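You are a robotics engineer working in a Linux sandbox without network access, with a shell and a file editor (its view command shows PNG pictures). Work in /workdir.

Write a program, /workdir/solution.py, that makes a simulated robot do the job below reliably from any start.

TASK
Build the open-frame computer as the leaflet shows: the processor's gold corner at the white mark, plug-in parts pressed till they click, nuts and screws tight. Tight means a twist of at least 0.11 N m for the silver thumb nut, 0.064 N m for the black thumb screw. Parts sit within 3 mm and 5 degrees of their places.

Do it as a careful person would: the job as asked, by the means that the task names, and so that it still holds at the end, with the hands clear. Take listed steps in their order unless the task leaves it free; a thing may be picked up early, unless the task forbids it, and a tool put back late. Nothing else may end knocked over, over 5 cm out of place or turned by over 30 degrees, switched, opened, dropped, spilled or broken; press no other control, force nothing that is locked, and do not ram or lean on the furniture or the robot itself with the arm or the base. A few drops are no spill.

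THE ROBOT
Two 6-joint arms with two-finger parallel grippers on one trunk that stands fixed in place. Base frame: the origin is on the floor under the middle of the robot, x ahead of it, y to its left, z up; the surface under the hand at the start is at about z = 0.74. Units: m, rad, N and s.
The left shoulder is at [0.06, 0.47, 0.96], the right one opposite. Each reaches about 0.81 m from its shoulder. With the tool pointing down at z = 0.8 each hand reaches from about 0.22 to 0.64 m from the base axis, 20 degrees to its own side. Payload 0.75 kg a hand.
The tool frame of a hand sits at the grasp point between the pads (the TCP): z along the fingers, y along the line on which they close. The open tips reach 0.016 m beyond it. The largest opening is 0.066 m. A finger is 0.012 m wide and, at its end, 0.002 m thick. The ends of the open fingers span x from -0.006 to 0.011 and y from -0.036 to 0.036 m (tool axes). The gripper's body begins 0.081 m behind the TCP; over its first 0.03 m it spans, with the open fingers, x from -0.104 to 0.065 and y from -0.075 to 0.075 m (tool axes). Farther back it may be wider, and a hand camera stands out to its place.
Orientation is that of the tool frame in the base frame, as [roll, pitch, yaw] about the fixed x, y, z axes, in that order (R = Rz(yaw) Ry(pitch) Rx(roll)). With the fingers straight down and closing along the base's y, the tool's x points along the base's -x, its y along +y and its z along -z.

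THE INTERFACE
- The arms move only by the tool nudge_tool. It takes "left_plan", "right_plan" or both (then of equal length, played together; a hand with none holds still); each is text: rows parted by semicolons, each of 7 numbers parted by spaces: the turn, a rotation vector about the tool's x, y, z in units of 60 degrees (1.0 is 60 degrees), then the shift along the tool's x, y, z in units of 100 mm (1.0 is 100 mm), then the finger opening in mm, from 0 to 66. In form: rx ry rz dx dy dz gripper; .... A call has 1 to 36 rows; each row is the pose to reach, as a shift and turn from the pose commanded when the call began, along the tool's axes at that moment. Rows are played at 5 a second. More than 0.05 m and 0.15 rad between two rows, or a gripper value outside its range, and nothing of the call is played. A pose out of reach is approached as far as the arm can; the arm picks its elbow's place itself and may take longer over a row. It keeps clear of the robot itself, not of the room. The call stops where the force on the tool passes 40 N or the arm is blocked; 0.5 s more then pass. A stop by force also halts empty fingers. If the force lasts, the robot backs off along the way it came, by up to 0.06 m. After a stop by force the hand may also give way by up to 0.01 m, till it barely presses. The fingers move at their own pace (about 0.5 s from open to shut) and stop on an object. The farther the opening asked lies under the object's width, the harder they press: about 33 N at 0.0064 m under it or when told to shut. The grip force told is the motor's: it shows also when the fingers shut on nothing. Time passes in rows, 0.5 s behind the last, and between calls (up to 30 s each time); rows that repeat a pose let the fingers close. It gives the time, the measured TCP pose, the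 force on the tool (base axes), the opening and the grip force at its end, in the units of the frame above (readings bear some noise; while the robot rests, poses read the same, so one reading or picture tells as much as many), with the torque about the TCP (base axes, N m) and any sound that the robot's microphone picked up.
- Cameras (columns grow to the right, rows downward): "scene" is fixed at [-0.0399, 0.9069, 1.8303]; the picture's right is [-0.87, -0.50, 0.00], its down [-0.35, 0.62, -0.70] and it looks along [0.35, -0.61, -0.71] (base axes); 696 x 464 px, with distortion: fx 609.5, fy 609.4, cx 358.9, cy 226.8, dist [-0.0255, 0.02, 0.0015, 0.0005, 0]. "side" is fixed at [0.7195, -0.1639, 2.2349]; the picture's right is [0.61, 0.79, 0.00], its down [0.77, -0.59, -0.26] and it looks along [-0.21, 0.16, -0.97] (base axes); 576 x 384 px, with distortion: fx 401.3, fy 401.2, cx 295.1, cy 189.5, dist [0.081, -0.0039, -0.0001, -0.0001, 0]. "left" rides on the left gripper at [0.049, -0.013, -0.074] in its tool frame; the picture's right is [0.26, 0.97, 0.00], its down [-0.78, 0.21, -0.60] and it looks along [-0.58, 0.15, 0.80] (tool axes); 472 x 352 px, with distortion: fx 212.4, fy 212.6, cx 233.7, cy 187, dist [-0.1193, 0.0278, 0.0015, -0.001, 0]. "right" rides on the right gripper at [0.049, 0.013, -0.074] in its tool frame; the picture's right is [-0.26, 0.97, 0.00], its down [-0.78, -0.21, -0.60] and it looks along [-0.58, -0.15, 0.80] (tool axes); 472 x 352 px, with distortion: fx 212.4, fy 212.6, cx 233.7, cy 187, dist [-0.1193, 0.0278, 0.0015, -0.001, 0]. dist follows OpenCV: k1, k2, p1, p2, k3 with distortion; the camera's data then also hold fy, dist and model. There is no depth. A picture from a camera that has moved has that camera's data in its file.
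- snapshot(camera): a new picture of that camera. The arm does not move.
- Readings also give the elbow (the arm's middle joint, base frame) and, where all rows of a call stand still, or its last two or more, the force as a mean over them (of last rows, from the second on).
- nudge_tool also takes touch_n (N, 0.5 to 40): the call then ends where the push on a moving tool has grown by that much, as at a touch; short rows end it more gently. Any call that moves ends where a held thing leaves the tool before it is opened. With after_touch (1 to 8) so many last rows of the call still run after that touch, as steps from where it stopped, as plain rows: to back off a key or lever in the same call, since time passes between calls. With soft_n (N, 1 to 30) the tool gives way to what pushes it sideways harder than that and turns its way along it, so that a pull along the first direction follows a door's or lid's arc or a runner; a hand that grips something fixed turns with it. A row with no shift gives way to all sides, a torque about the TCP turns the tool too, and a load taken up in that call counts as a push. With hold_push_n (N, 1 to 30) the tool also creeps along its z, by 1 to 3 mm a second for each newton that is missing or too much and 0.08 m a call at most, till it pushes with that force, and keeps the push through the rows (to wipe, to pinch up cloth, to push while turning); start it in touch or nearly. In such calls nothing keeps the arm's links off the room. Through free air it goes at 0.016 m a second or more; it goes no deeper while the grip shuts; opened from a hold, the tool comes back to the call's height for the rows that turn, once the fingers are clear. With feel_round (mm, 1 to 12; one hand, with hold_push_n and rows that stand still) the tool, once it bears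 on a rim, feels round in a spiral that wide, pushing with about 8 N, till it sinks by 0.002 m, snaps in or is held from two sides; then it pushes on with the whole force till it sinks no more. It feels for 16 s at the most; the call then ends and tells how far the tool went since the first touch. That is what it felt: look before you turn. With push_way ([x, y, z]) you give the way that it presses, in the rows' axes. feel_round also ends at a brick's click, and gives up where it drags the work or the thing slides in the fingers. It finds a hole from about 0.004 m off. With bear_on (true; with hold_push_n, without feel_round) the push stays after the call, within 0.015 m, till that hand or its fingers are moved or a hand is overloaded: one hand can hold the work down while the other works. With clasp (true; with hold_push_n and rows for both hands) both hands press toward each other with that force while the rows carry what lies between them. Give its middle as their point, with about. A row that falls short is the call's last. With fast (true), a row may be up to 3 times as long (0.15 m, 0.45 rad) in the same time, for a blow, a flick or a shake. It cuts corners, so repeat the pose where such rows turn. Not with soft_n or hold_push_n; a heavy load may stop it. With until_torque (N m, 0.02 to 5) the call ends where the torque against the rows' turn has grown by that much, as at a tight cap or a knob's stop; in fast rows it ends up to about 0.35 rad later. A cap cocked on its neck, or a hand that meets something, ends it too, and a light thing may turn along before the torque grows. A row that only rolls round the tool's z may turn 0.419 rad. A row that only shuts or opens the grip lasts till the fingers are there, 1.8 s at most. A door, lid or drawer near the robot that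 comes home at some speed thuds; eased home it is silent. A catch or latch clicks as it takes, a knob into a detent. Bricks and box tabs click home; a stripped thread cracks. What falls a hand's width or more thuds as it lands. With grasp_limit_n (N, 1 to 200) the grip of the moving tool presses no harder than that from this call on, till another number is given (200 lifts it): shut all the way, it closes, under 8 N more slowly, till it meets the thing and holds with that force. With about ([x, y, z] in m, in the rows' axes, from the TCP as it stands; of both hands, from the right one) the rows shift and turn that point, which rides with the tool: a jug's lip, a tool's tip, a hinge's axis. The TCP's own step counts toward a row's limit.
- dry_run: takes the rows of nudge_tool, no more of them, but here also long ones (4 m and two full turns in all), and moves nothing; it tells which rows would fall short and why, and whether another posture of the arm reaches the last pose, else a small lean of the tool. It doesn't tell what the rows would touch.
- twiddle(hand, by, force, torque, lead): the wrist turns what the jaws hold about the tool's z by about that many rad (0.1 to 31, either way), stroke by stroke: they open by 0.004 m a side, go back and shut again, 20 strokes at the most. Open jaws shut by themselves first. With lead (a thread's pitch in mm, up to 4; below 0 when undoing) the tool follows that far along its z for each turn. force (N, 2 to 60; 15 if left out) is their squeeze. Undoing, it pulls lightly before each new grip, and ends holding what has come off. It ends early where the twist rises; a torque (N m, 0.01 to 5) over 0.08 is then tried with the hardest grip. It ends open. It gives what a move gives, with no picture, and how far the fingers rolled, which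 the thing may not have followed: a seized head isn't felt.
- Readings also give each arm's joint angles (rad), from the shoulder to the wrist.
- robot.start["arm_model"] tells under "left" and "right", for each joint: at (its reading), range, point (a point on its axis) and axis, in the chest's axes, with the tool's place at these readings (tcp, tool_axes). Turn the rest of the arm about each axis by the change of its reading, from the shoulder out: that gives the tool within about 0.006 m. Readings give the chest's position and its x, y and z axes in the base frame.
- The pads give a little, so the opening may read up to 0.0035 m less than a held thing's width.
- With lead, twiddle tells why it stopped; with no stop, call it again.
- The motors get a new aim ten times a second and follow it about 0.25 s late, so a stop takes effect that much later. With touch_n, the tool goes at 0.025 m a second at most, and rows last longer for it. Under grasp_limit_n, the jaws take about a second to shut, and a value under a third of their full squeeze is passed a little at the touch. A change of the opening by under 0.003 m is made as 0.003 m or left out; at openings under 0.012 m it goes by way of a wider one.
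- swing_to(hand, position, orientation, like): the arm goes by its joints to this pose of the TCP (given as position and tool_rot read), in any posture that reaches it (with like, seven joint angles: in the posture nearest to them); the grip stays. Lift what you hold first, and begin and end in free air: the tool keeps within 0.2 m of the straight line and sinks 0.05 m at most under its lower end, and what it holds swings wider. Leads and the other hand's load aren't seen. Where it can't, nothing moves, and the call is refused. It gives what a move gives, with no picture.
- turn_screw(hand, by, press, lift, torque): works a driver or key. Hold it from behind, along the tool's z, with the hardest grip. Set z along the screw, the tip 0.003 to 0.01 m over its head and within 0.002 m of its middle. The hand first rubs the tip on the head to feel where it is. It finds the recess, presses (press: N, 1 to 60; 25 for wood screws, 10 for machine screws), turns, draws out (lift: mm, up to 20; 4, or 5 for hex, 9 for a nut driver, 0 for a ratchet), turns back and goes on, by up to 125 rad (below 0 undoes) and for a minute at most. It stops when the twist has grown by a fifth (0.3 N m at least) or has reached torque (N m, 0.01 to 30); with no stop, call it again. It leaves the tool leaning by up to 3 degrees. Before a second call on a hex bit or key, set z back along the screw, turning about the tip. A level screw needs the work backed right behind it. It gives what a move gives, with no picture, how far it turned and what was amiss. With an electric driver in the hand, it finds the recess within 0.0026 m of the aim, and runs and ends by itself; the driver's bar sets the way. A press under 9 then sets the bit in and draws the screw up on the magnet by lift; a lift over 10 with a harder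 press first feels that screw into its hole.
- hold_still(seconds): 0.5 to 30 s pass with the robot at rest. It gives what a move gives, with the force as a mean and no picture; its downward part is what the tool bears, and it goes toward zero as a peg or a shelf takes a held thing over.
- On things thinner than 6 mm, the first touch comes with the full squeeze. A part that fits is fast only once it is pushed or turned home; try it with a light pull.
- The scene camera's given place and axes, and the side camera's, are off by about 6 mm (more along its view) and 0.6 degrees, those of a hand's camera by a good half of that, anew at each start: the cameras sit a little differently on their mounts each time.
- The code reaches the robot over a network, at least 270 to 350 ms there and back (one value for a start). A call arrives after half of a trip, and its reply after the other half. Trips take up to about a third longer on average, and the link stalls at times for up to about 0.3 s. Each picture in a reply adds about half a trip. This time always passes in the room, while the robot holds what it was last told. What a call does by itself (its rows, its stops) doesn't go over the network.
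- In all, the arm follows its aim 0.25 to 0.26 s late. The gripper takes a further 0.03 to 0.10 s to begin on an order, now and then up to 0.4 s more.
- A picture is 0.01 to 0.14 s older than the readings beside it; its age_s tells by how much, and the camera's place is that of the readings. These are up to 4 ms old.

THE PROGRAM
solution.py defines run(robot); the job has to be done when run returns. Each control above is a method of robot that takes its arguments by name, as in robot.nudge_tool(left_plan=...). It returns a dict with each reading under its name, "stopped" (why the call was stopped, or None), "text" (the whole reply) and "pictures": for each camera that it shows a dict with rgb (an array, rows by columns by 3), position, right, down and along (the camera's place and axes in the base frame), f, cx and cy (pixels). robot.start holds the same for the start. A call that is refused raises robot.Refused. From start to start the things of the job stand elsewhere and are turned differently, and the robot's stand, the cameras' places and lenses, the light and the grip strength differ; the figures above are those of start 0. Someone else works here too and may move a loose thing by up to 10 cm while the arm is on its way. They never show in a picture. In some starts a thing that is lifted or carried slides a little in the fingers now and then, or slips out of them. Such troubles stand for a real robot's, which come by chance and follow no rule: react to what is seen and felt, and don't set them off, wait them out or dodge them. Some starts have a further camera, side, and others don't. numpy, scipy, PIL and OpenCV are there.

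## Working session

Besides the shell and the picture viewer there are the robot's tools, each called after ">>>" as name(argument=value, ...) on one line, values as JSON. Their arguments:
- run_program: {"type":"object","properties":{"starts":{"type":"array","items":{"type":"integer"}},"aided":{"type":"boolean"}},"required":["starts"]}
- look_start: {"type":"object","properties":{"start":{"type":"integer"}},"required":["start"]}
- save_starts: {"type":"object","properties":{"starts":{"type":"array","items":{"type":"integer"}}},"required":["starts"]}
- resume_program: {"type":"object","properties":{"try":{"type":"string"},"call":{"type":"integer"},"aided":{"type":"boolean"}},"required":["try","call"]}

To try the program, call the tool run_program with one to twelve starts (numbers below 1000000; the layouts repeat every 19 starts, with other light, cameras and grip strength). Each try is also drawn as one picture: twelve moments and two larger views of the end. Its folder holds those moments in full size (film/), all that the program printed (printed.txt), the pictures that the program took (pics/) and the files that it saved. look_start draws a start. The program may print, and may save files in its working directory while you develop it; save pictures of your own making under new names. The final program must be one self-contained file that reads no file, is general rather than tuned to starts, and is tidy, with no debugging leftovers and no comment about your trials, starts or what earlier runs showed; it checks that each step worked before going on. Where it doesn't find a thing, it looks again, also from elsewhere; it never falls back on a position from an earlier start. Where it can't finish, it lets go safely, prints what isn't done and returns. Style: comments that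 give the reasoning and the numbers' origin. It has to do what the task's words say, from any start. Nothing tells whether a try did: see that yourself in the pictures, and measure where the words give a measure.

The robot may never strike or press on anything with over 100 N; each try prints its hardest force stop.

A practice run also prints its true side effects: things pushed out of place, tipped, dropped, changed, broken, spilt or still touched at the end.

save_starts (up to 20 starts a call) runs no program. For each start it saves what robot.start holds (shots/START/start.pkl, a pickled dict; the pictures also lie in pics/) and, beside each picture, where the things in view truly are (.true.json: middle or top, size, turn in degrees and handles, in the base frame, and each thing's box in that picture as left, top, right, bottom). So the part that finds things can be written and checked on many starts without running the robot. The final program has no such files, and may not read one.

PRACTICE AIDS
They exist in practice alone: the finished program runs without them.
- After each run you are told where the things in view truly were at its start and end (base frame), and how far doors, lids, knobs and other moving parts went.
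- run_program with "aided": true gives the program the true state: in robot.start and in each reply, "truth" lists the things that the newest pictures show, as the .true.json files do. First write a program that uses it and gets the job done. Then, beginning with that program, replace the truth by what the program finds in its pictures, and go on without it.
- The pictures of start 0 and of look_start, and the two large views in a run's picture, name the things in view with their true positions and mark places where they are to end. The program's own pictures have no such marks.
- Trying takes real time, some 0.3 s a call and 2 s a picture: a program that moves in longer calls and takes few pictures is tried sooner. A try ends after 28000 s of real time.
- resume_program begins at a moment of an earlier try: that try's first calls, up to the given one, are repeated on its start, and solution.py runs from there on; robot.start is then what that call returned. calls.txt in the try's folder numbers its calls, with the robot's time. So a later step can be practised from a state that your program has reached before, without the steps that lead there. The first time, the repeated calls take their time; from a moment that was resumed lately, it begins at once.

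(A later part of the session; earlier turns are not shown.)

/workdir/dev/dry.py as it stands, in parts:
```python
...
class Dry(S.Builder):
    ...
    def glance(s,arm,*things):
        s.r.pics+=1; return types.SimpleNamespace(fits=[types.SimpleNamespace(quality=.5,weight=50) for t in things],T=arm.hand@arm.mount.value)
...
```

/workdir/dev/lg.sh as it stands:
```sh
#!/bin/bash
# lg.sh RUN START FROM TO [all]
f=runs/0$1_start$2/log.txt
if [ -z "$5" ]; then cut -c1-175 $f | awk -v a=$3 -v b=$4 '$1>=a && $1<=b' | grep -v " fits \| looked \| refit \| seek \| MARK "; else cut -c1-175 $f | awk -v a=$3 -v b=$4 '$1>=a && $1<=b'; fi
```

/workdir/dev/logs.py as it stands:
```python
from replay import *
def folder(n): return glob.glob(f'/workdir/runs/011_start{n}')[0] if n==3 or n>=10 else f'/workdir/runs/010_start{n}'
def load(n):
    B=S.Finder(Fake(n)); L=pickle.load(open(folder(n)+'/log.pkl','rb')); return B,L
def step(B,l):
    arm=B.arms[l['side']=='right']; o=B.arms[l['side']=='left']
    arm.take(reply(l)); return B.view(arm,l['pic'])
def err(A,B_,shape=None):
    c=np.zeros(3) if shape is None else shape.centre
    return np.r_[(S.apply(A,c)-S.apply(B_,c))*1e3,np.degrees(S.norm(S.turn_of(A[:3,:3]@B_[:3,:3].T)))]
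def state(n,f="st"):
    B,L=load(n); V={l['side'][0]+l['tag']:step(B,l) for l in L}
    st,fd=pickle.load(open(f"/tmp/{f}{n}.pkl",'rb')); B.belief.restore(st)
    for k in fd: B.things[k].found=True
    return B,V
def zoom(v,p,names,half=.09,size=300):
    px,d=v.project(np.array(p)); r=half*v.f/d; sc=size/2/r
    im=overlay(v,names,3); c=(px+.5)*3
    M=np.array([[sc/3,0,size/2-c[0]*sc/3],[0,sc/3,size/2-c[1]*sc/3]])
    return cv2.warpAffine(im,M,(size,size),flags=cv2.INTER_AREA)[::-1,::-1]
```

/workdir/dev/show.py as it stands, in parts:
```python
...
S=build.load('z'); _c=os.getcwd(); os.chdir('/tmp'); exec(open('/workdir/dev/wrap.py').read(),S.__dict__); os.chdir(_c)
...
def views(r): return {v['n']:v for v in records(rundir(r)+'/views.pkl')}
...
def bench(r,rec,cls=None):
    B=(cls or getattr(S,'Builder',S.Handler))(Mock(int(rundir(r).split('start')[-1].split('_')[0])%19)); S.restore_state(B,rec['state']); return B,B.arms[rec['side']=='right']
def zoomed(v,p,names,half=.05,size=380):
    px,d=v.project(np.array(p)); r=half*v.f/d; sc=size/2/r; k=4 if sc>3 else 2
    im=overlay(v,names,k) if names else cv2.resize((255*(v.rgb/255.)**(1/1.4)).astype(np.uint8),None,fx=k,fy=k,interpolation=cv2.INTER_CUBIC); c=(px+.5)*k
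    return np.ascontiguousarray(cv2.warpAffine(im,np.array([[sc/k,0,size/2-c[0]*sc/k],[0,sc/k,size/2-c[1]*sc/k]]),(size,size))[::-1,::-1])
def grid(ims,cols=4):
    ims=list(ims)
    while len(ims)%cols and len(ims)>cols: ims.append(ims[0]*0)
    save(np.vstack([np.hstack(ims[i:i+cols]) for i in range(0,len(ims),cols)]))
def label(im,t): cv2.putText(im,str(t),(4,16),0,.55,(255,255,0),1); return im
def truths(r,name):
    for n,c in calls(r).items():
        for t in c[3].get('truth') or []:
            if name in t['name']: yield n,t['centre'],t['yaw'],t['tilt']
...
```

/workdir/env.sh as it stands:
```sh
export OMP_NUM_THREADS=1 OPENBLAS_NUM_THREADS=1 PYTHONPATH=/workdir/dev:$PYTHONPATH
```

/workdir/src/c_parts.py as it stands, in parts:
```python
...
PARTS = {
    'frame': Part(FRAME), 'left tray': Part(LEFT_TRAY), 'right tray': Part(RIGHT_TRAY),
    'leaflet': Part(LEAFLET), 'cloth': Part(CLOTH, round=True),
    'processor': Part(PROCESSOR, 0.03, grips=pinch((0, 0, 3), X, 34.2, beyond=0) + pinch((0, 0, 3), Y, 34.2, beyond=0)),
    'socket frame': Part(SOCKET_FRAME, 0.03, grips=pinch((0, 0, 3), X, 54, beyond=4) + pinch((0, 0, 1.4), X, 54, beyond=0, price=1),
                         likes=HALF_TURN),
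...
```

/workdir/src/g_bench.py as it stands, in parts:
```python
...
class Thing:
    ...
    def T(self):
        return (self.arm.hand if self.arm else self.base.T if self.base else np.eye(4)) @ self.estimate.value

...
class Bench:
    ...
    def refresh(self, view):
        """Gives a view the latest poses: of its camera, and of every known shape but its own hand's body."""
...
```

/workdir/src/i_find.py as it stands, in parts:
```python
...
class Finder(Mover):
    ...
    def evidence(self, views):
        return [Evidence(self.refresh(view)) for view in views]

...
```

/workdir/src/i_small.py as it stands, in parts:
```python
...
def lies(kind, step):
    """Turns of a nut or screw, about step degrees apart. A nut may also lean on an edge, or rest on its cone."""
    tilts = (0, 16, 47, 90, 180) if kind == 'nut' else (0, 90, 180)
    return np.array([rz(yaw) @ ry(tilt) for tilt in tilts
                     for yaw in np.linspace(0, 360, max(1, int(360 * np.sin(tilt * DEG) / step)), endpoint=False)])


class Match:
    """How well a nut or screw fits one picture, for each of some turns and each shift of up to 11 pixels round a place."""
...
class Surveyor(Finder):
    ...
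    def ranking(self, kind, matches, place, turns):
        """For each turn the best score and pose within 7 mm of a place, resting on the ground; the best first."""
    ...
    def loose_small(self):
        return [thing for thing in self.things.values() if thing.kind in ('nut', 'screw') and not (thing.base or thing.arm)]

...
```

```bash
cd /workdir; . ./env.sh; dev/lg.sh 30 188 997 1123 | grep -v "inspect" | cut -c1-170; cd dev; timeout 200 python3 show.py 30_188:1134,1138,1139,1141,1146,1147,1148,1160 "screw 2" 30; python3 -c "
from show import *
for x in truths('30_188','thumb screw'):
    if 990<x[0]<1200 and x[1][2]<0.86 or 1130<x[0]<1200 and x[1][0]>0.43: print(x)
" | awk 'NR%3==0' | head -40
```

```text
997 2770 as other 0.187
997 2770 LEG screw 2 right 19.4 False [-0.327 -0.012 -0.945] [-0.327 -0.012 -0.945] [0.233 -0.36 0.753] [-1 0 -0.023] True SHOVE
997 2770    truth black thumb screw 2.77e+03 [0.227 -0.294 0.753] 30 90 [0.745 0.761]
997 2770    truth black thumb screw 2.77e+03 [0.405 -0.083 0.868] -109 0 [0.856 0.879]
1000 2811 confirm screw 2 0.739
1002 2815 settle [0.6 2.8 1.3] [0.445 -0.123 -0.255]
1003 2818 settle [0.28 0.04 0.942] [0.112 -0.014 -0.454]
1005 2820 settle [0.006 0.017 0.007] [0.081 0.152 -0.126]
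1006 2824 shove [0 0.6 -1.2] [1.3 0.7 3] [-2.4 -56.1 -0.6] -0.000796
1007 2829 shoved [-4.8 -59.7 -2.1] 0.202 [1.2 0.3 -2.6]
1012 2836    truth black thumb screw 2.84e+03 [0.219 -0.299 0.753] -149 90 [0.743 0.763]
1012 2836    truth black thumb screw 2.84e+03 [0.405 -0.083 0.868] -109 0 [0.856 0.879]
1018 2847 marks n1.54@205,-239 s0.58@218,-295 s0.09@307,-246 s0.08@260,-345 s-0.03@252,-102 n-0.04@233,-53 n-0.06@233,-73 s-0.09@314,-165 n-0.09@273,-359
1023 2866 as other 0.0965
1023 2866 LEG screw 2 right 14.8 False [-0.516 0.128 -0.847] [-0.516 0.128 -0.847] [0.237 -0.366 0.753] [-1 0 0.003] True SHOVE
1023 2866    truth black thumb screw 2.87e+03 [0.219 -0.299 0.753] -149 90 [0.743 0.763]
1023 2866    truth black thumb screw 2.87e+03 [0.405 -0.083 0.868] -109 0 [0.856 0.879]
1026 2906 confirm screw 2 0.664
1028 2911 settle [0.396 0.318 -0.268] [-0.23 -0.32 0.238]
1030 2914 settle [0.931 -0.379 0.08] [-0.074 -0.16 -0.122]
1031 2917 shove [1.6 -0.8 -1.2] [-0.3 -1.6 1.5] [8.4 -56.9 0.1] 0.468
1032 2922   * nudge_tool None heard: thud
1032 2922 shoved [7.7 -57.8 -1] 0.626 [0.9 2.2 -2.2]
1037 2929    truth black thumb screw 2.93e+03 [0.029 -0.618 0.007] 98 90 [-0.001 0.015]
1037 2929    truth black thumb screw 2.93e+03 [0.405 -0.083 0.868] -109 0 [0.856 0.879]
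1043 2941 marks n1.55@205,-239 s0.08@309,-240 s0.06@254,-350 s0.02@262,-303 n0.00@210,-293 n-0.03@233,-54 n-0.07@233,-75 n-0.09@275,-360 s-0.11@314,-164
1057 2971 marks n0.67@206,-239 s0.08@257,-354 s0.01@261,-272 s0.01@309,-247 n0.00@224,-332 s0.00@322,-232 n-0.02@224,-318 n-0.04@260,-356 n-0.08@210,-296
1077 3028 marks n0.74@205,-239 s0.23@462,-320 s0.19@390,-234 s0.14@394,-318 s0.12@400,-228 s0.09@255,-353 n0.01@447,-519 n0.00@234,-0 n0.00@231,30
1113 3120 marks n1.53@205,-240 s0.25@473,-176 s0.24@395,-315 s0.24@473,-525 s0.23@476,-318 s0.18@392,-235 n0.10@475,-521 n0.09@475,-564 n0.05@236,-51
1123 3144 as other 0.0855
1123 3144 LEG screw 2 right 2.36 True [-0.39 0.01 -0.921] [-0.003 0.924 -0.381] [0.471 -0.078 0.862] [0.002 -0 1] True 
(993, [0.227, -0.294, 0.753], 30.0, 90)
(996, [0.227, -0.294, 0.753], 30.0, 90)
(999, [0.227, -0.294, 0.753], 30.0, 90)
(1002, [0.227, -0.294, 0.753], 30.0, 90)
(1005, [0.227, -0.294, 0.753], 30.0, 90)
(1008, [0.219, -0.299, 0.753], -149.0, 90)
(1011, [0.219, -0.299, 0.753], -149.0, 90)
(1014, [0.219, -0.299, 0.753], -149.0, 90)
(1017, [0.219, -0.299, 0.753], -149.0, 90)
(1020, [0.219, -0.299, 0.753], -149.0, 90)
(1023, [0.219, -0.299, 0.753], -149.0, 90)
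(1026, [0.219, -0.299, 0.753], -149.0, 90)
(1029, [0.219, -0.299, 0.753], -149.0, 90)
(1032, [0.029, -0.618, 0.007], 98.0, 90)
(1035, [0.029, -0.618, 0.007], 98.0, 90)
(1038, [0.029, -0.618, 0.007], 98.0, 90)
(1041, [0.029, -0.618, 0.007], 98.0, 90)
(1044, [0.029, -0.618, 0.007], 98.0, 90)
(1047, [0.029, -0.618, 0.007], 98.0, 90)
(1050, [0.029, -0.618, 0.007], 98.0, 90)
(1053, [0.029, -0.618, 0.007], 98.0, 90)
(1056, [0.029, -0.618, 0.007], 98.0, 90)
(1059, [0.029, -0.618, 0.007], 98.0, 90)
(1062, [0.029, -0.618, 0.007], 98.0, 90)
(1065, [0.029, -0.618, 0.007], 98.0, 90)
(1068, [0.029, -0.618, 0.007], 98.0, 90)
(1071, [0.029, -0.618, 0.007], 98.0, 90)
(1074, [0.029, -0.618, 0.007], 98.0, 90)
(1077, [0.029, -0.618, 0.007], 98.0, 90)
(1080, [0.029, -0.618, 0.007], 98.0, 90)
(1083, [0.029, -0.618, 0.007], 98.0, 90)
(1086, [0.029, -0.618, 0.007], 98.0, 90)
(1089, [0.029, -0.618, 0.007], 98.0, 90)
(1092, [0.029, -0.618, 0.007], 98.0, 90)
(1095, [0.029, -0.618, 0.007], 98.0, 90)
(1098, [0.029, -0.618, 0.007], 98.0, 90)
(1101, [0.029, -0.618, 0.007], 98.0, 90)
(1104, [0.029, -0.618, 0.007], 98.0, 90)
(1107, [0.029, -0.618, 0.007], 98.0, 90)
(1110, [0.029, -0.618, 0.007], 98.0, 90)
```

View /tmp/a.png

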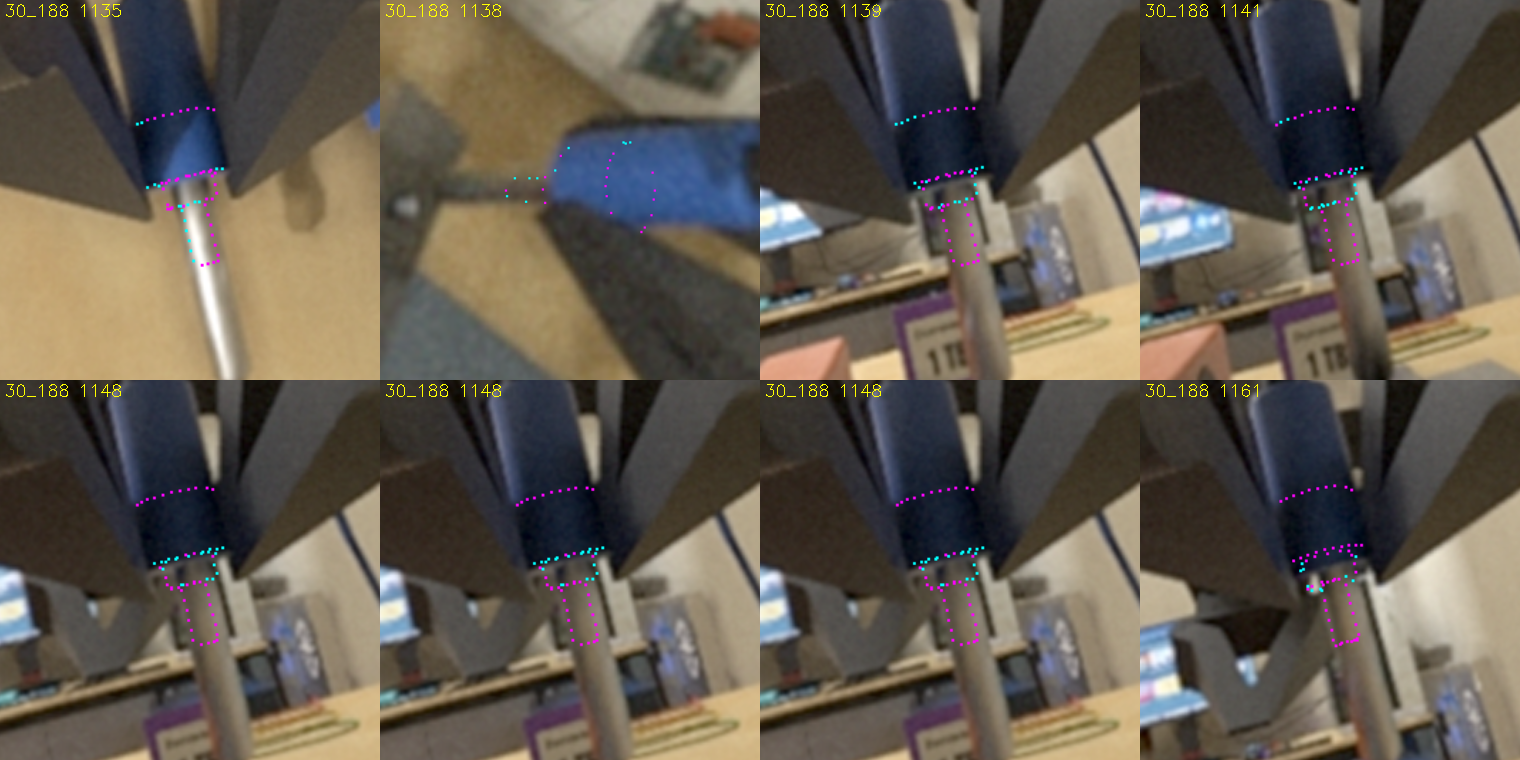

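```bash
cd /workdir; . ./env.sh; cd dev; timeout 200 python3 show.py 30_176:1293,1297,1304,1306+30_188:997,1002,1023,1028 "screw 2" 30; python3 -c "
from show import *
last=None
for x in truths('30_176','thumb screw'):
    if 1285<x[0]<1330 and x[1][2]<0.86 and x[1:]!=last: print(x); last=x[1:]
for x in truths('30_184','thumb screw'):
    if 950<x[0]<1200 and x[1][0]>0.46 and x[1:]!=last: print(x); last=x[1:]
" | head -60; cat dry.py
```

```text
(1286, [0.283, -0.48, 0.753], -13.0, 90)
(1312, [0.151, -0.511, 0.101], -166.0, 85)
(1313, [0.131, -0.47, 0.007], -156.0, 90)
(978, [0.516, -0.132, 0.898], -100.0, 3)
(982, [0.517, -0.128, 0.882], -100.0, 6)
(984, [0.516, -0.128, 0.876], -100.0, 5)
(985, [0.515, -0.128, 0.876], -100.0, 5)
(987, [0.516, -0.129, 0.872], -100.0, 0)
(988, [0.516, -0.129, 0.872], -101.0, 0)
(996, [0.515, -0.128, 0.875], -100.0, 1)
(998, [0.516, -0.127, 0.876], -100.0, 2)
(999, [0.515, -0.129, 0.874], -101.0, 1)
(1000, [0.515, -0.129, 0.872], -102.0, 0)
(1005, [0.515, -0.129, 0.872], -102.0, 1)
(1007, [0.515, -0.128, 0.875], -102.0, 0)
(1009, [0.516, -0.129, 0.872], -99.0, 6)
(1010, [0.515, -0.129, 0.872], -99.0, 5)
(1011, [0.515, -0.129, 0.872], -99.0, 3)
(1012, [0.515, -0.129, 0.872], -100.0, 0)
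(1016, [0.514, -0.127, 0.894], -99.0, 4)
(1017, [0.514, -0.127, 0.895], -99.0, 4)
(1019, [0.513, -0.126, 0.938], -99.0, 4)
(1021, [0.512, -0.125, 0.938], -99.0, 4)
(1023, [0.512, -0.125, 0.939], -99.0, 4)
(1024, [0.514, -0.125, 0.898], -100.0, 8)
(1025, [0.514, -0.124, 0.898], -100.0, 8)
(1028, [0.513, -0.124, 0.881], -100.0, 14)
(1030, [0.515, -0.124, 0.876], -100.0, 13)
(1031, [0.514, -0.124, 0.876], -100.0, 13)
(1032, [0.515, -0.124, 0.876], -100.0, 14)
(1035, [0.516, -0.126, 0.877], -101.0, 16)
(1036, [0.516, -0.126, 0.876], -100.0, 16)
(1037, [0.516, -0.126, 0.876], -101.0, 18)
(1038, [0.516, -0.128, 0.875], -103.0, 32)
(1039, [0.518, -0.126, 0.873], -109.0, 53)
(1040, [0.516, -0.122, 0.87], -117.0, 66)
(1041, [0.516, -0.122, 0.87], -118.0, 65)
(1042, [0.517, -0.122, 0.87], -118.0, 65)
(1044, [0.516, -0.123, 0.877], -116.0, 64)
(1046, [0.512, -0.117, 0.879], -115.0, 63)
(1048, [0.514, -0.117, 0.882], -116.0, 64)
(1049, [0.515, -0.117, 0.881], -115.0, 63)
(1050, [0.515, -0.117, 0.881], -116.0, 63)
(1051, [0.514, -0.119, 0.87], -115.0, 62)
(1052, [0.515, -0.118, 0.87], -115.0, 63)
(1055, [0.515, -0.118, 0.87], -117.0, 64)
(1058, [0.515, -0.118, 0.871], -116.0, 64)
(1059, [0.515, -0.121, 0.872], 167.0, 93)
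(1073, [0.515, -0.121, 0.872], -180.0, 90)
(1074, [0.515, -0.123, 0.872], -131.0, 87)
(1075, [0.515, -0.124, 0.872], -134.0, 87)
(1076, [0.513, -0.127, 0.871], -106.0, 87)
(1077, [0.513, -0.126, 0.874], -107.0, 87)
(1078, [0.512, -0.128, 0.871], 9.0, 81)
(1087, [0.512, -0.125, 0.874], 15.0, 90)
(1088, [0.512, -0.125, 0.874], 16.0, 90)
(1089, [0.512, -0.125, 0.879], 15.0, 90)
(1090, [0.51, -0.121, 0.872], 32.0, 91)
(1105, [0.509, -0.121, 0.872], 23.0, 90)
(1107, [0.509, -0.121, 0.872], 24.0, 90)
"""dry.py layouts [steps]: the whole job on an ideal robot without pictures"""
from logs import *
import os, types, traceback
from mock import Mock
P=pickle.load(open('/workdir/dev/poses.pkl','rb'))
class Ideal(Mock):
    def __init__(s,n): super().__init__(n); s.o['stopped']=None; s.o['text']=''; s.B=None
    def nudge_tool(s,**kw):
        o=dict(super().nudge_tool(**kw))
        for a in s.B.arms:
            q=a.ik(s.cmd[a.side]); T=a.fk(q+a.sag(q)); o[a.side+'_position']=T[:3,3]; o[a.side+'_tool_rot']=S.Rotation.from_matrix(T[:3,:3]).as_euler('xyz')
            o[a.side+'_width']=max(o[a.side+'_width'], s.B.holding.get(a.side,0)); o[a.side+'_contact_force']=o[a.side+'_wrist_torque']=np.zeros(3)
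        if getattr(s,'tw',0):
            for a in s.B.arms:
                if a.side+'_plan' in kw: o[a.side+'_width']=max(s.tw,o[a.side+'_width'])
            if 'until_torque' in kw:
                s.n+=1
                if s.n>6:
                    o['stopped']='torque'
        return o
    def twiddle(s,**kw):
        o=s.nudge_tool(); o['text']='twist'; return o
class Dry(S.Builder):
    verbose=False
    def __init__(s,n):
        r=Ideal(n); super().__init__(r); r.B=s; s.holding={}; s.floor=S.TABLE; s.clutter=np.zeros(S.MAP.SHAPE,np.float32); s.r=r
        for a in s.arms: r.cmd[a.side]=a.command
        T=truth(n)
        for k,t in s.things.items():
            p=P[n].get(k,T.get(k))
            if p is not None and t.kind=='screw' and os.environ.get('FLIP') and abs(p[2,2])<.5: p=S.turned(p,S.Z*np.pi,S.apply(p,t.part.shape.centre))
            if p is not None: s.put(t,p,S.spread(1,1))
    def note(s,*w):
        if s.verbose or w[0] in('LEG','TROUBLE','twist','shove','shoved'): print('  ',round(s.r.o['t']),*[np.round(x,2) if isinstance(x,(float,np.ndarray)) else x for x in w])
    def glance(s,arm,*things):
        s.r.pics+=1; return types.SimpleNamespace(fits=[types.SimpleNamespace(quality=.5,weight=50) for t in things],T=arm.hand@arm.mount.value)
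    def confirm(s,*a): pass
    def find_gold(s,*a): pass
    def fix(s,a): a.hover=lambda: a.play([a.ik(a.command)-(a.sag(a.q) if a.reply['stopped'] else 0)])
    def push(s,arm,hand,forces,point,wobble=1.2,aside=0): super().push(arm,hand,np.zeros(len(forces)),point,wobble)
    def pick(s,thing,leg): s.w=leg.grip.width; super().pick(thing,leg)
    def fingers_to(s,arm,opening,rows=2):
        s.holding[arm.side]=s.w-.001 if rows==4 else 0; super().fingers_to(arm,opening,rows)
    def find_swing(s,thing,grip,angles,arms): thing.estimate.value=S.inv(grip)
    def inspect(s,thing,place): thing.found=True; return True
    def check_trays(s): pass
    def find_again(s,step): s.things[step.name].found=True
    def tighten(s,step): s.r.tw=s.things[step.name].part.grips[0].width-.001; s.r.n=0; super().tighten(step); s.r.tw=0
    def feel_in(s,step,wanted): s.slide(s.things[step.name].arm,wanted(step.inside-1))
    def press(s,arm,hand,point,most,clicks): s.link.catches.append(1)
if __name__=='__main__':
    for n in map(int,sys.argv[1].split(',')):
        B=Dry(n); print('== layout',n); B.verbose=len(sys.argv)>3
        for st in S.STEPS:
            if len(sys.argv)>2 and sys.argv[2]!='all' and not any(k in st.name for k in sys.argv[2].split(',')):
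                B.put_on(B.things[st.name],B.things[st.base],st.seat,S.spread(1,1)); continue
            t=time.time()
            try: B.install(st)
            except S.Trouble as e:
                print('  TROUBLE',st.name,e)
                for a in B.arms:
                    if a.held: B.detach(a); B.holding[a.side]=0
                B.put_on(B.things[st.name],B.things[st.base],st.seat,S.spread(1,1))
            print('  cpu %.1f'%(time.time()-t),st.name)
        print('sim',round(B.r.o['t']),'calls',B.r.calls,'pics',B.r.pics)
```

View /tmp/a.png

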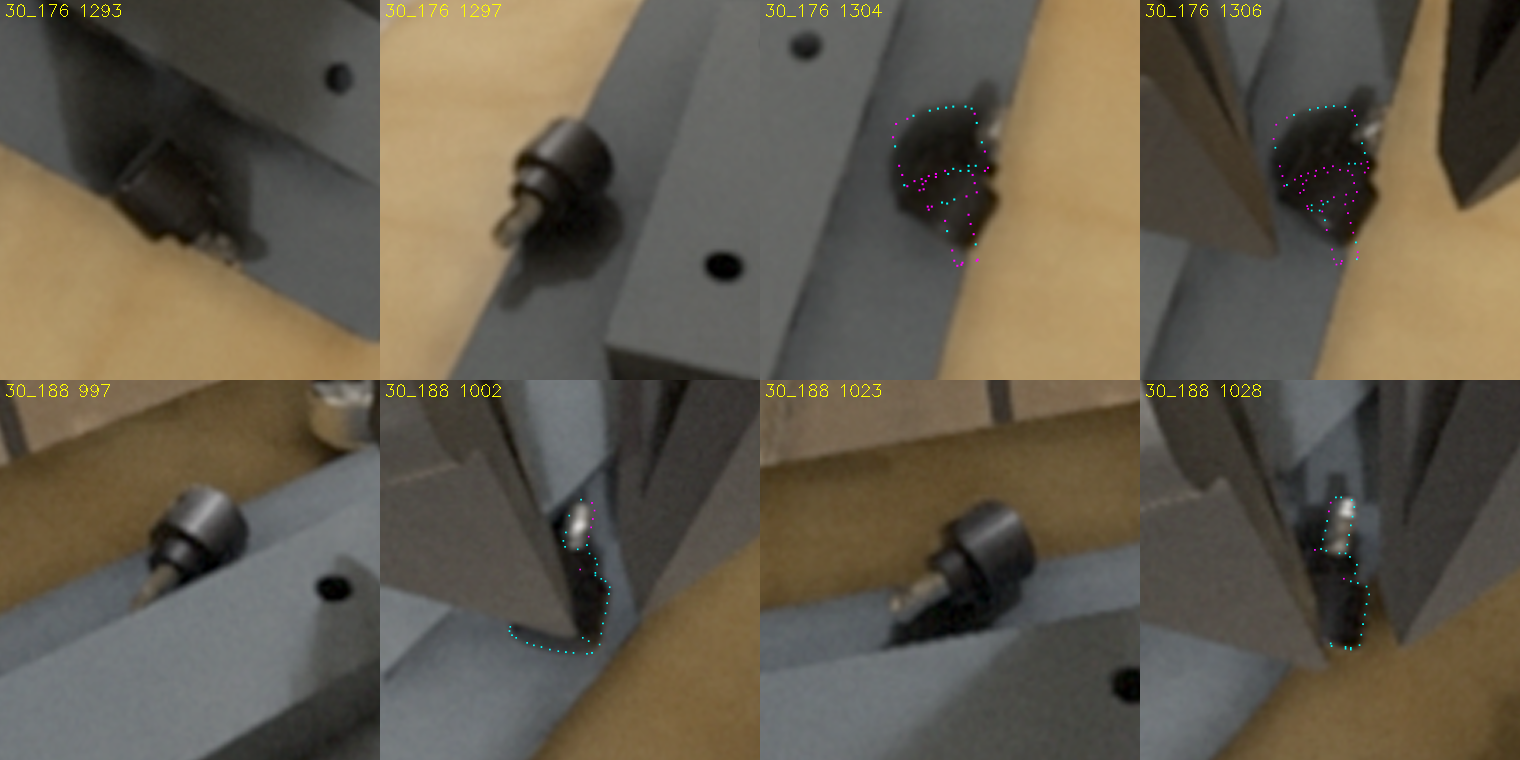

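```bash
cd /workdir; . ./env.sh; cd dev; (timeout 500 python3 -u dry.py 0,1,2,3,4,5,6,7,8,9 screw > /tmp/d1.txt 2>&1 &); timeout 500 python3 -u dry.py 10,11,12,13,14,15,16,17,18 screw > /tmp/d2.txt 2>&1; sleep 5; cat /tmp/d1.txt /tmp/d2.txt | grep -v "twist\|shove \|shoved\|^sim" | cut -c1-150
```

```text
== layout 0
   0 LEG screw 1 right 2.0167365 True [-0.4   0.29 -0.87] [-0.02  0.87 -0.5 ] [ 0.45 -0.12  0.86] [ 0. -0.  1.] True 
  cpu 3.0 screw 1
   164 LEG screw 2 right 2.005351 True [-0.45 -0.21 -0.87] [-0.02  0.87 -0.5 ] [ 0.52 -0.12  0.86] [ 0. -0.  1.] True 
  cpu 2.7 screw 2
== layout 1
   0 LEG screw 1 right 3.7079518 True [-0.34  0.18 -0.92] [-0.    0.92 -0.38] [ 0.46 -0.23  0.86] [ 0. -0.  1.] True 
  cpu 5.5 screw 1
   167 LEG screw 2 right 0.8688947 True [-0.25 -0.07 -0.97] [ 0.07  0.25 -0.97] [ 0.52 -0.23  0.86] [-0.  0.  1.] True 
  cpu 3.0 screw 2
== layout 2
   0 LEG screw 1 right 8.463278 False [-0.56 -0.23 -0.79] [ 0.24 -0.56 -0.79] [ 0.36 -0.36  0.75] [-1.  0.  0.] True 
   27 LEG screw 1 right 2.2001548 True [-0.2   0.46 -0.87] [-0.    0.87 -0.5 ] [ 0.46 -0.18  0.86] [ 0. -0.  1.] True 
  cpu 20.1 screw 1
   197 LEG screw 2 right 3.8924947 True [-0.05 -0.49 -0.87] [ 0.16  0.91 -0.38] [ 0.53 -0.18  0.86] [ 0. -0.  1.] True 
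  cpu 5.8 screw 2
== layout 3
   0 LEG screw 1 right 0.9268238 True [-0.22 -0.13 -0.97] [-0.    0.26 -0.97] [ 0.45 -0.08  0.86] [-0. -0.  1.] True 
  cpu 2.5 screw 1
   162 LEG screw 2 right 3.1496968 True [-0. -0. -1.] [-0.  1.  0.] [ 0.51 -0.08  0.86] [ 0. -0.  1.] True 
  cpu 4.3 screw 2
== layout 4
   0 LEG screw 1 right 2.070299 True [-0.35 -0.36 -0.87] [ 0.01  0.87 -0.5 ] [ 0.45 -0.13  0.86] [ 0. -0.  1.] True 
  cpu 2.0 screw 1
   163 LEG screw 2 right 7.464127 False [-0.42 -0.05 -0.9 ] [-0.42 -0.05 -0.9 ] [ 0.24 -0.45  0.75] [-1.  0.  0.] True SHOVE
   186 LEG screw 2 right 2.22731 True [-0.26 -0.43 -0.87] [ 0.01  0.87 -0.5 ] [ 0.51 -0.13  0.86] [ 0. -0.  1.] True 
  cpu 20.2 screw 2
== layout 5
   0 LEG screw 1 right 8.705942 False [-0.61  0.   -0.79] [ 0.46 -0.4  -0.79] [ 0.39 -0.4   0.75] [-1.  0.  0.] True 
   29 LEG screw 1 right 2.154159 True [-0.38  0.33 -0.87] [ 0.    0.87 -0.5 ] [ 0.45 -0.23  0.86] [ 0. -0.  1.] True 
  cpu 22.3 screw 1
   200 LEG screw 2 right 3.4577365 True [ 0.03  0.13 -0.99] [ 0.26  0.96 -0.13] [ 0.52 -0.23  0.86] [ 0. -0.  1.] True 
  cpu 5.2 screw 2
== layout 6
   0 LEG screw 1 right 6.8343487 False [-0.15 -0.29 -0.94] [-0.15 -0.29 -0.94] [ 0.26 -0.34  0.75] [-1.  0.  0.] True SHOVE
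   20 LEG screw 1 right 1.9651761 True [-0.12 -0.49 -0.87] [ 0.    0.87 -0.5 ] [ 0.46 -0.13  0.86] [ 0. -0.  1.] True 
  cpu 30.5 screw 1
   182 LEG screw 2 right 2.2751558 True [-0.11  0.49 -0.87] [ 0.    0.87 -0.5 ] [ 0.52 -0.13  0.86] [ 0. -0.  1.] True 
  cpu 3.0 screw 2
== layout 7
   0 LEG screw 1 right 2.4470606 True [-0.03  0.5  -0.87] [-0.    0.87 -0.5 ] [ 0.45 -0.13  0.86] [ 0. -0.  1.] True 
  cpu 2.4 screw 1
   167 LEG screw 2 right 2.3520796 True [-0.32  0.2  -0.92] [-0.    0.92 -0.38] [ 0.51 -0.13  0.86] [ 0. -0.  1.] True 
  cpu 3.7 screw 2
== layout 8
   0 LEG screw 1 right 2.2587016 True [-0.26  0.28 -0.92] [-0.01  0.92 -0.38] [ 0.45 -0.13  0.86] [ 0. -0.  1.] True 
  cpu 3.0 screw 1
   165 LEG screw 2 right 4.3125887 True [-0.12  0.34 -0.93] [ 0.08  0.99 -0.13] [ 0.51 -0.13  0.86] [ 0. -0.  1.] True 
  cpu 5.8 screw 2
== layout 9
   0 LEG screw 1 right 7.0239663 False [-0.27 -0.18 -0.94] [-0.27 -0.18 -0.94] [ 0.25 -0.3   0.75] [-1.  0.  0.] True SHOVE
   19 LEG screw 1 right 1.9840761 True [-0.44  0.24 -0.87] [-0.01  0.87 -0.5 ] [ 0.45 -0.13  0.86] [ 0. -0.  1.] True 
  cpu 25.0 screw 1
   183 LEG screw 2 right 2.0421047 True [-0.11  0.49 -0.87] [-0.01  0.87 -0.5 ] [ 0.51 -0.13  0.86] [ 0. -0.  1.] True 
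  cpu 2.8 screw 2
== layout 10
   0 LEG screw 1 right 7.17763 False [-0.38 -0.   -0.92] [-0.38 -0.   -0.92] [ 0.24 -0.36  0.75] [-1.  0.  0.] True SHOVE
   19 LEG screw 1 right 2.0355403 True [-0.45  0.21 -0.87] [-0.    0.87 -0.5 ] [ 0.45 -0.13  0.86] [ 0. -0.  1.] True 
  cpu 25.8 screw 1
   183 LEG screw 2 right 1.0588205 True [-0.22 -0.13 -0.97] [ 0.07  0.25 -0.97] [ 0.51 -0.13  0.86] [-0.  0.  1.] True 
  cpu 2.9 screw 2
== layout 11
   0 LEG screw 1 right 9.736875 True [-0.47  0.34 -0.81] [-0.15  0.85 -0.5 ] [ 0.45 -0.13  0.86] [ 0. -0.  1.] True 
  cpu 29.4 screw 1
   167 LEG screw 2 right 4.245924 True [-0.36  0.14 -0.92] [-0.    0.92 -0.38] [ 0.51 -0.13  0.86] [ 0. -0.  1.] True 
  cpu 6.8 screw 2
== layout 12
   0 LEG screw 1 right 8.287575 False [-0.26  0.02 -0.97] [-0.26  0.02 -0.97] [ 0.3  -0.36  0.75] [-1.  0.  0.] True SHOVE
   20 LEG screw 1 right 1.9185009 True [-0.43  0.25 -0.87] [ 0.    0.87 -0.5 ] [ 0.45 -0.13  0.86] [0. 0. 1.] True 
  cpu 33.8 screw 1
   183 LEG screw 2 right 1.0074663 True [-0.22 -0.13 -0.97] [ 0.07  0.25 -0.97] [ 0.51 -0.13  0.86] [-0. -0.  1.] True 
  cpu 3.3 screw 2
== layout 13
   0 LEG screw 1 right 1.9923918 True [-0.45  0.23 -0.87] [ 0.    0.87 -0.5 ] [ 0.45 -0.13  0.86] [ 0. -0.  1.] True 
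  cpu 2.3 screw 1
   164 LEG screw 2 right 1.9417119 True [-0.36  0.35 -0.87] [ 0.    0.87 -0.5 ] [ 0.51 -0.13  0.86] [ 0. -0.  1.] True 
  cpu 2.4 screw 2
== layout 14
   0 LEG screw 1 right 8.995416 False [-0.15 -0.4  -0.9 ] [-0.15 -0.4  -0.9 ] [ 0.26 -0.29  0.75] [-1.  0.  0.] True SHOVE
   19 LEG screw 1 right 3.7553885 True [-0.09  0.57 -0.81] [-0.15  0.85 -0.5 ] [ 0.45 -0.08  0.86] [ 0. -0.  1.] True 
  cpu 25.0 screw 1
   187 LEG screw 2 right 1.3061876 True [-0.37 -0.1  -0.92] [ 0.1   0.37 -0.92] [ 0.52 -0.08  0.86] [-0. -0.  1.] True 
  cpu 3.7 screw 2
== layout 15
   0 LEG screw 1 right 3.7813299 True [ 0.26 -0.   -0.97] [ 0.01  0.97 -0.26] [ 0.5  -0.08  0.86] [ 0. -0.  1.] True 
  cpu 4.4 screw 1
   166 LEG screw 2 right 2.2211819 True [-0.39 -0.31 -0.87] [ 0.23  0.84 -0.5 ] [ 0.56 -0.08  0.86] [ 0. -0.  1.] True 
  cpu 2.5 screw 2
== layout 16
   0 LEG screw 1 right 1.9757912 True [-0.49  0.1  -0.87] [-0.01  0.87 -0.5 ] [ 0.45 -0.12  0.86] [ 0. -0.  1.] True 
  cpu 2.0 screw 1
   164 LEG screw 2 right 4.683689 True [-0.2   0.17 -0.97] [-0.01  0.97 -0.26] [ 0.52 -0.12  0.86] [ 0. -0.  1.] True 
  cpu 8.4 screw 2
== layout 17
   0 LEG screw 1 right 8.516739 False [-0.11 -0.22 -0.97] [-0.11 -0.22 -0.97] [ 0.22 -0.23  0.75] [-1.  0.  0.] True SHOVE
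   23 LEG screw 1 right 3.0291982 True [-0.19  0.33 -0.92] [-0.24  0.89 -0.38] [ 0.41 -0.08  0.86] [ 0. -0.  1.] True 
  cpu 23.1 screw 1
   195 LEG screw 2 right 6.1717634 True [-0.23 -0.25 -0.94] [0.18 0.98 0.  ] [ 0.47 -0.08  0.86] [ 0. -0.  1.] True 
  cpu 18.5 screw 2
== layout 18
   0 LEG screw 1 right 5.4503503 True [-0.26 -0.33 -0.91] [-0.08  0.96 -0.26] [ 0.41 -0.08  0.86] [ 0. -0.  1.] True 
  cpu 16.8 screw 1
   166 LEG screw 2 right 5.432885 True [-0.27 -0.32 -0.91] [-0.08  0.96 -0.26] [ 0.47 -0.08  0.86] [ 0. -0.  1.] True 
  cpu 18.6 screw 2
```

```bash
cd /workdir; . ./env.sh; for f in runs/02[6-9]*/log.txt runs/03[0-2]*/log.txt; do awk -v f=$f '/LEG (screw|nut).*SHOVE/{n=0;p=1; print f, $0; next} p&&/truth.*thumb/{ if ($0 !~ /0\.86[0-9]\]/ && $0 !~ /0\.77[0-9]\]/) print "     ", $0} p&&/ shove | shoved /{print "     ",$0} p&&/shoved/{n=1} p&&n&&/LEG|marks|TROUBLE/{p=0}' $f; done | grep -v "0.007\]" | cut -c1-150 | awk '/runs\/030_start(176|184)/{skip=1} /runs\//&&!/030_start(176|184)/{skip=0} !skip' | sed 's/truth black thumb//; s/runs.//; s/.log.txt//' | head -120
```

```text
030_start171 793 2076 LEG screw 2 right 27.1 False [-0.242 0.027 -0.97] [-0.242 0.027 -0.97] [0.334 -0.455 0.763] [-0.016 0 -1] True SHOV
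      793 2076     screw 2.08e+03 [0.376 -0.486 0.751] 129 180 [0.74 0.763]
      801 2127 shove [-2.1 -0.2 -1.3] [-0.1 -1.1 0.9] [-50.7 27.3 0.5] 0.12
      802 2132 shoved [-53.9 27.9 -1.4] -0.109 [6.3 -0.5 -4.3]
      807 2138     screw 2.14e+03 [0.374 -0.486 0.751] 130 180 [0.74 0.763]
030_start173 724 1941 LEG screw 2 right 16.2 False [-0.41 0.123 -0.904] [-0.41 0.123 -0.904] [0.254 -0.44 0.747] [-1 0 0.014] True SHOVE
      724 1941     screw 1.94e+03 [0.255 -0.415 0.747] -68 90 [0.74 0.754]
      734 1993 shove [-0.4 -1 -1.8] [-2.7 -1.7 3.3] [-18.8 -13.3 0.3] 0.102
      735 1997 shoved [-22.9 -13.5 0.7] 0.591 [-2 0.5 2.9]
      745 2017     screw 2.02e+03 [0.229 -0.427 0.747] 21 90 [0.737 0.757]
030_start180 1097 2597 LEG screw 1 right 6.92 False [-0.264 -0.194 -0.945] [-0.264 -0.194 -0.945] [0.243 -0.305 0.752] [-1 0 0.019] True 
      1097 2597     screw 2.6e+03 [0.261 -0.333 0.753] 61 90 [0.744 0.762]
      1097 2597     screw 2.6e+03 [0.321 -0.402 0.753] 13 90 [0.744 0.762]
      1106 2631 shove [-0.278 -0.544 -0.79] [-1 0.4 0] [-14.7 22.9 -0.2] -0.00155
      1107 2635 shoved [-14.9 27.8 0.3] -0.0732 [-0.1 1.5 0.1]
      1112 2640     screw 2.64e+03 [0.258 -0.323 0.753] 134 90 [0.744 0.762]
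      1112 2640     screw 2.64e+03 [0.321 -0.402 0.753] 13 90 [0.744 0.762]
030_start183 1179 2911 LEG screw 1 right 6.68 False [-0.406 -0.136 -0.904] [-0.406 -0.136 -0.904] [0.231 -0.355 0.753] [-1 0 -0.01] True 
      1179 2911     screw 2.91e+03 [0.265 -0.374 0.753] -118 90 [0.745 0.761]
      1186 2941 shove [1.7 2.2 1.5] [-1.5 1.4 7.8] [-23.8 15.9 -0.3] -0.507
      1187 2945 shoved [-27.7 12.1 -4] -0.908 [2.4 0.3 -2.1]
      1197 2964     screw 2.96e+03 [0.251 -0.364 0.747] 156 90 [0.739 0.755]
030_start183 1197 2964 LEG screw 1 right 19.1 False [-0.416 -0.1 -0.904] [-0.416 -0.1 -0.904] [0.24 -0.377 0.746] [-1 0 0.022] True SHOVE
      1197 2964     screw 2.96e+03 [0.251 -0.364 0.747] 156 90 [0.739 0.755]
      1204 3013 shove [3.8 -1.2 1.5] [0.8 -2.4 9] [-11.8 -21.4 -0.2] 0.353
      1205 3017 shoved [-18.4 -23.1 -3] 0.874 [-2.2 -1.5 0.8]
      1212 3031     screw 3.03e+03 [0.243 -0.381 0.751] 175 180 [0.74 0.763]
030_start183 1594 4142 LEG screw 2 right 10.7 False [-0.126 0.209 -0.97] [-0.126 0.209 -0.97] [0.484 -0.297 0.752] [-1 0 0.019] True SHOV
      1603 4184 shove [1.3 -1 5.1] [0.6 -2.5 14.2] [41.7 -20.4 0.2] -0.0192
      1604 4189 shoved [23.5 -0.9 -0.7] 2.24 [-11.1 1.1 19.3]
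030_start185 224 635 LEG nut 2 right 8.78 False [-0.383 -0.192 -0.904] [-0.383 -0.192 -0.904] [0.241 -0.411 0.741] [-0.278 0 0.961] True 
      224 635    truth silver thumb nut 635 [0.278 -0.19 0.753] 103 0 [0.746 0.76]
      233 663 shove [0.016 -0.446 -0.636] [-3.7 -2.9 1.1] [37.9 -14.1 0] 0.011
      234 668 shoved [41.7 -13.1 0.4] 0.354 [-4.2 -0.9 1.7]
      239 674    truth silver thumb nut 674 [0.278 -0.19 0.753] 103 0 [0.746 0.76]
030_start185 717 1868 LEG screw 1 right 10.9 False [-0.271 -0.27 -0.924] [-0.271 -0.27 -0.924] [0.257 -0.301 0.752] [-1 0 0.003] True SHO
      717 1868     screw 1.87e+03 [0.277 -0.321 0.753] -22 90 [0.745 0.761]
      725 1897 shove [0.623 0.794 -0.041] [-0.9 0.3 1.4] [-23.5 12.7 -0] 0.146
      726 1901 shoved [-27.3 10.9 -2.4] -0.403 [-0.4 -0.8 -1.4]
      731 1907     screw 1.91e+03 [0.275 -0.32 0.753] 159 90 [0.745 0.761]
030_start185 745 1946 LEG screw 1 right 9.55 False [-0.218 -0.109 -0.97] [-0.218 -0.109 -0.97] [0.246 -0.326 0.751] [-1 0 0.012] True SHO
      745 1946     screw 1.95e+03 [0.275 -0.32 0.753] 159 90 [0.745 0.761]
      752 1975 shove [-0.843 0.098 -0.029] [1 2.6 3.9] [-29.9 -11.7 -0.1] 0.884
      753 1979 shoved [-34.1 -15.6 -2.6] 0.836 [2.9 1.5 -3]
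      758 1986     screw 1.99e+03 [0.228 -0.318 0.747] 1 90 [0.739 0.755]
030_start188 255 670 LEG nut 2 right 11.7 False [-0.377 -0.064 -0.924] [-0.377 -0.064 -0.924] [0.26 -0.238 0.744] [-0.742 0 0.67] True SH
      255 670    truth silver thumb nut 670 [0.204 -0.239 0.748] 55 18 [0.738 0.759]
      263 713 shove [0.2 0.4 -1.3] [1.1 0.7 1.3] [58.9 4 0.1] -0.97
      264 718 shoved [61 2.6 0.5] -1.06 [-2.9 -2.4 2]
      269 724    truth silver thumb nut 724 [0.203 -0.239 0.748] 55 12 [0.739 0.757]
030_start188 283 772 LEG nut 2 right 12.8 False [-0.377 -0.064 -0.924] [-0.377 -0.064 -0.924] [0.262 -0.23 0.744] [-0.748 0 0.664] True S
      283 772    truth silver thumb nut 772 [0.203 -0.239 0.748] 55 12 [0.739 0.757]
      290 809 shove [0.6 -1.1 -1.7] [0 -0.2 1.6] [60.7 12.7 0] -0.214
      291 814 shoved [63.1 13.2 -0.8] -0.296 [0 -1.1 1]
      296 820    truth silver thumb nut 820 [0.203 -0.239 0.748] 54 6 [0.739 0.756]
030_start188 430 1344 LEG nut 2 right 19.5 False [-0.364 -0.225 -0.904] [-0.364 -0.225 -0.904] [0.26 -0.241 0.74] [-0.006 0 1] True SHOVE
      430 1344    truth silver thumb nut 1.34e+03 [0.203 -0.239 0.747] 54 0 [0.74 0.754]
      439 1393 shove [1.7 1.9 0.8] [1.9 2.8 5.1] [52.6 -1.8 -0.1] 0.48
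      440 1398 shoved [53.3 -4.2 -1.8] 0.527 [-3.3 -3.9 1.3]
      445 1404    truth silver thumb nut 1.4e+03 [0.201 -0.24 0.747] 54 0 [0.74 0.754]
030_start188 997 2770 LEG screw 2 right 19.4 False [-0.327 -0.012 -0.945] [-0.327 -0.012 -0.945] [0.233 -0.36 0.753] [-1 0 -0.023] True S
      997 2770     screw 2.77e+03 [0.227 -0.294 0.753] 30 90 [0.745 0.761]
      1006 2824 shove [0 0.6 -1.2] [1.3 0.7 3] [-2.4 -56.1 -0.6] -0.000796
      1007 2829 shoved [-4.8 -59.7 -2.1] 0.202 [1.2 0.3 -2.6]
      1012 2836     screw 2.84e+03 [0.219 -0.299 0.753] -149 90 [0.743 0.763]
030_start188 1023 2866 LEG screw 2 right 14.8 False [-0.516 0.128 -0.847] [-0.516 0.128 -0.847] [0.237 -0.366 0.753] [-1 0 0.003] True SH
      1023 2866     screw 2.87e+03 [0.219 -0.299 0.753] -149 90 [0.743 0.763]
      1031 2917 shove [1.6 -0.8 -1.2] [-0.3 -1.6 1.5] [8.4 -56.9 0.1] 0.468
      1032 2922 shoved [7.7 -57.8 -1] 0.626 [0.9 2.2 -2.2]
```

```bash
cd /workdir; . ./env.sh; cd dev; cat > insp.py <<'E'
"""insp.py RUN n,n,n kind x,y,z : per-view ranking of lies"""
from show import *
r=sys.argv[1]; V=views(r); ns=[int(x) for x in sys.argv[2].split(',')]; kind=sys.argv[3]; place=np.array([float(x) for x in sys.argv[4].split(',')])/1000
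turns=S.lies(kind,12); ms=[]; ims=[]; vs=[]
for n in ns:
    B,arm=bench(r,V[n]); B.link.robot.snapshot=lambda camera:{'pictures':{camera:V[n]['pic']}}
    for t in B.loose_small(): t.found=False
    v=B.refresh(B.glance(arm)); e=B.evidence([v])[0]; m=S.Match(kind,e,place,turns); ms.append(m); vs.append(v)
    rk=B.ranking(kind,[m],place,turns)
    print(n,' '.join('%.2f@%d/%d(%d,%d,%d)'%(s.score,np.degrees(np.arctan2(s.T[1,2],s.T[0,2])),np.degrees(np.arccos(s.T[2,2])),*(s.place*1e3)) for s in rk[:30:4]))
rk=B.ranking(kind,ms,place,turns)
print('all',' '.join('%.2f@%d/%d(%d,%d,%d)'%(s.score,np.degrees(np.arctan2(s.T[1,2],s.T[0,2])),np.degrees(np.arccos(s.T[2,2])),*(s.place*1e3)) for s in rk[:14]))
for v,n in zip(vs,ns):
    v.scene[kind]=(S.PARTS[kind].shape,rk[0].T); ims.append(label(zoomed(v,place,[kind],.03,300),n))
grid(ims,5)
E
timeout 200 python3 insp.py 30_176 1293,1295,1297,1299,1301 screw 290,-481,752
```

```text
1293 0.50@-72/90(288,-481,752) 0.44@-48/90(292,-478,752) 0.42@-96/90(288,-479,752) 0.40@-156/90(288,-482,752) 0.38@168/90(285,-476,752) 0.37@-12/90(295,-479,752) 0.36@-131/90(290,-481,752) 0.35@156/90(294,-476,752)
1295 0.54@-59/90(290,-483,752) 0.48@-48/90(292,-483,752) 0.44@-96/90(290,-483,752) 0.38@96/90(289,-485,752) 0.37@12/90(289,-480,752) 0.36@24/90(288,-480,752) 0.36@180/90(292,-481,752) 0.34@132/90(290,-481,752)
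1297 0.49@-59/90(290,-485,752) 0.48@-36/90(290,-484,752) 0.44@72/90(289,-485,752) 0.42@0/180(290,-484,751) 0.40@96/90(287,-479,752) 0.37@-12/90(291,-480,752) 0.35@-156/90(292,-488,752) 0.34@180/90(290,-485,752)
1299 0.52@84/90(288,-475,752) 0.43@48/90(295,-477,752) 0.41@24/90(289,-475,752) 0.41@-23/90(293,-478,752) 0.39@-144/90(290,-474,752) 0.39@-48/90(297,-477,752) 0.36@144/90(290,-476,752) 0.35@-131/90(289,-474,752)
1301 0.51@-48/90(292,-481,752) 0.48@84/90(291,-481,752) 0.45@59/90(291,-476,752) 0.41@144/90(290,-478,752) 0.39@132/90(291,-478,752) 0.39@-131/90(291,-479,752) 0.37@-156/90(289,-476,752) 0.36@-167/90(293,-480,752)
all 0.45@72/90(288,-476,752) 0.45@59/90(290,-476,752) 0.45@-59/90(290,-482,752) 0.44@84/90(286,-476,752) 0.44@-72/90(290,-481,752) 0.42@-48/90(291,-483,752) 0.42@48/90(292,-478,752) 0.40@-36/90(292,-478,752) 0.39@-84/90(288,-483,752) 0.37@96/90(285,-476,752) 0.37@-23/90(292,-478,752) 0.37@0/90(290,-480,752) 0.36@36/90(292,-480,752) 0.35@-96/90(289,-481,752)
```

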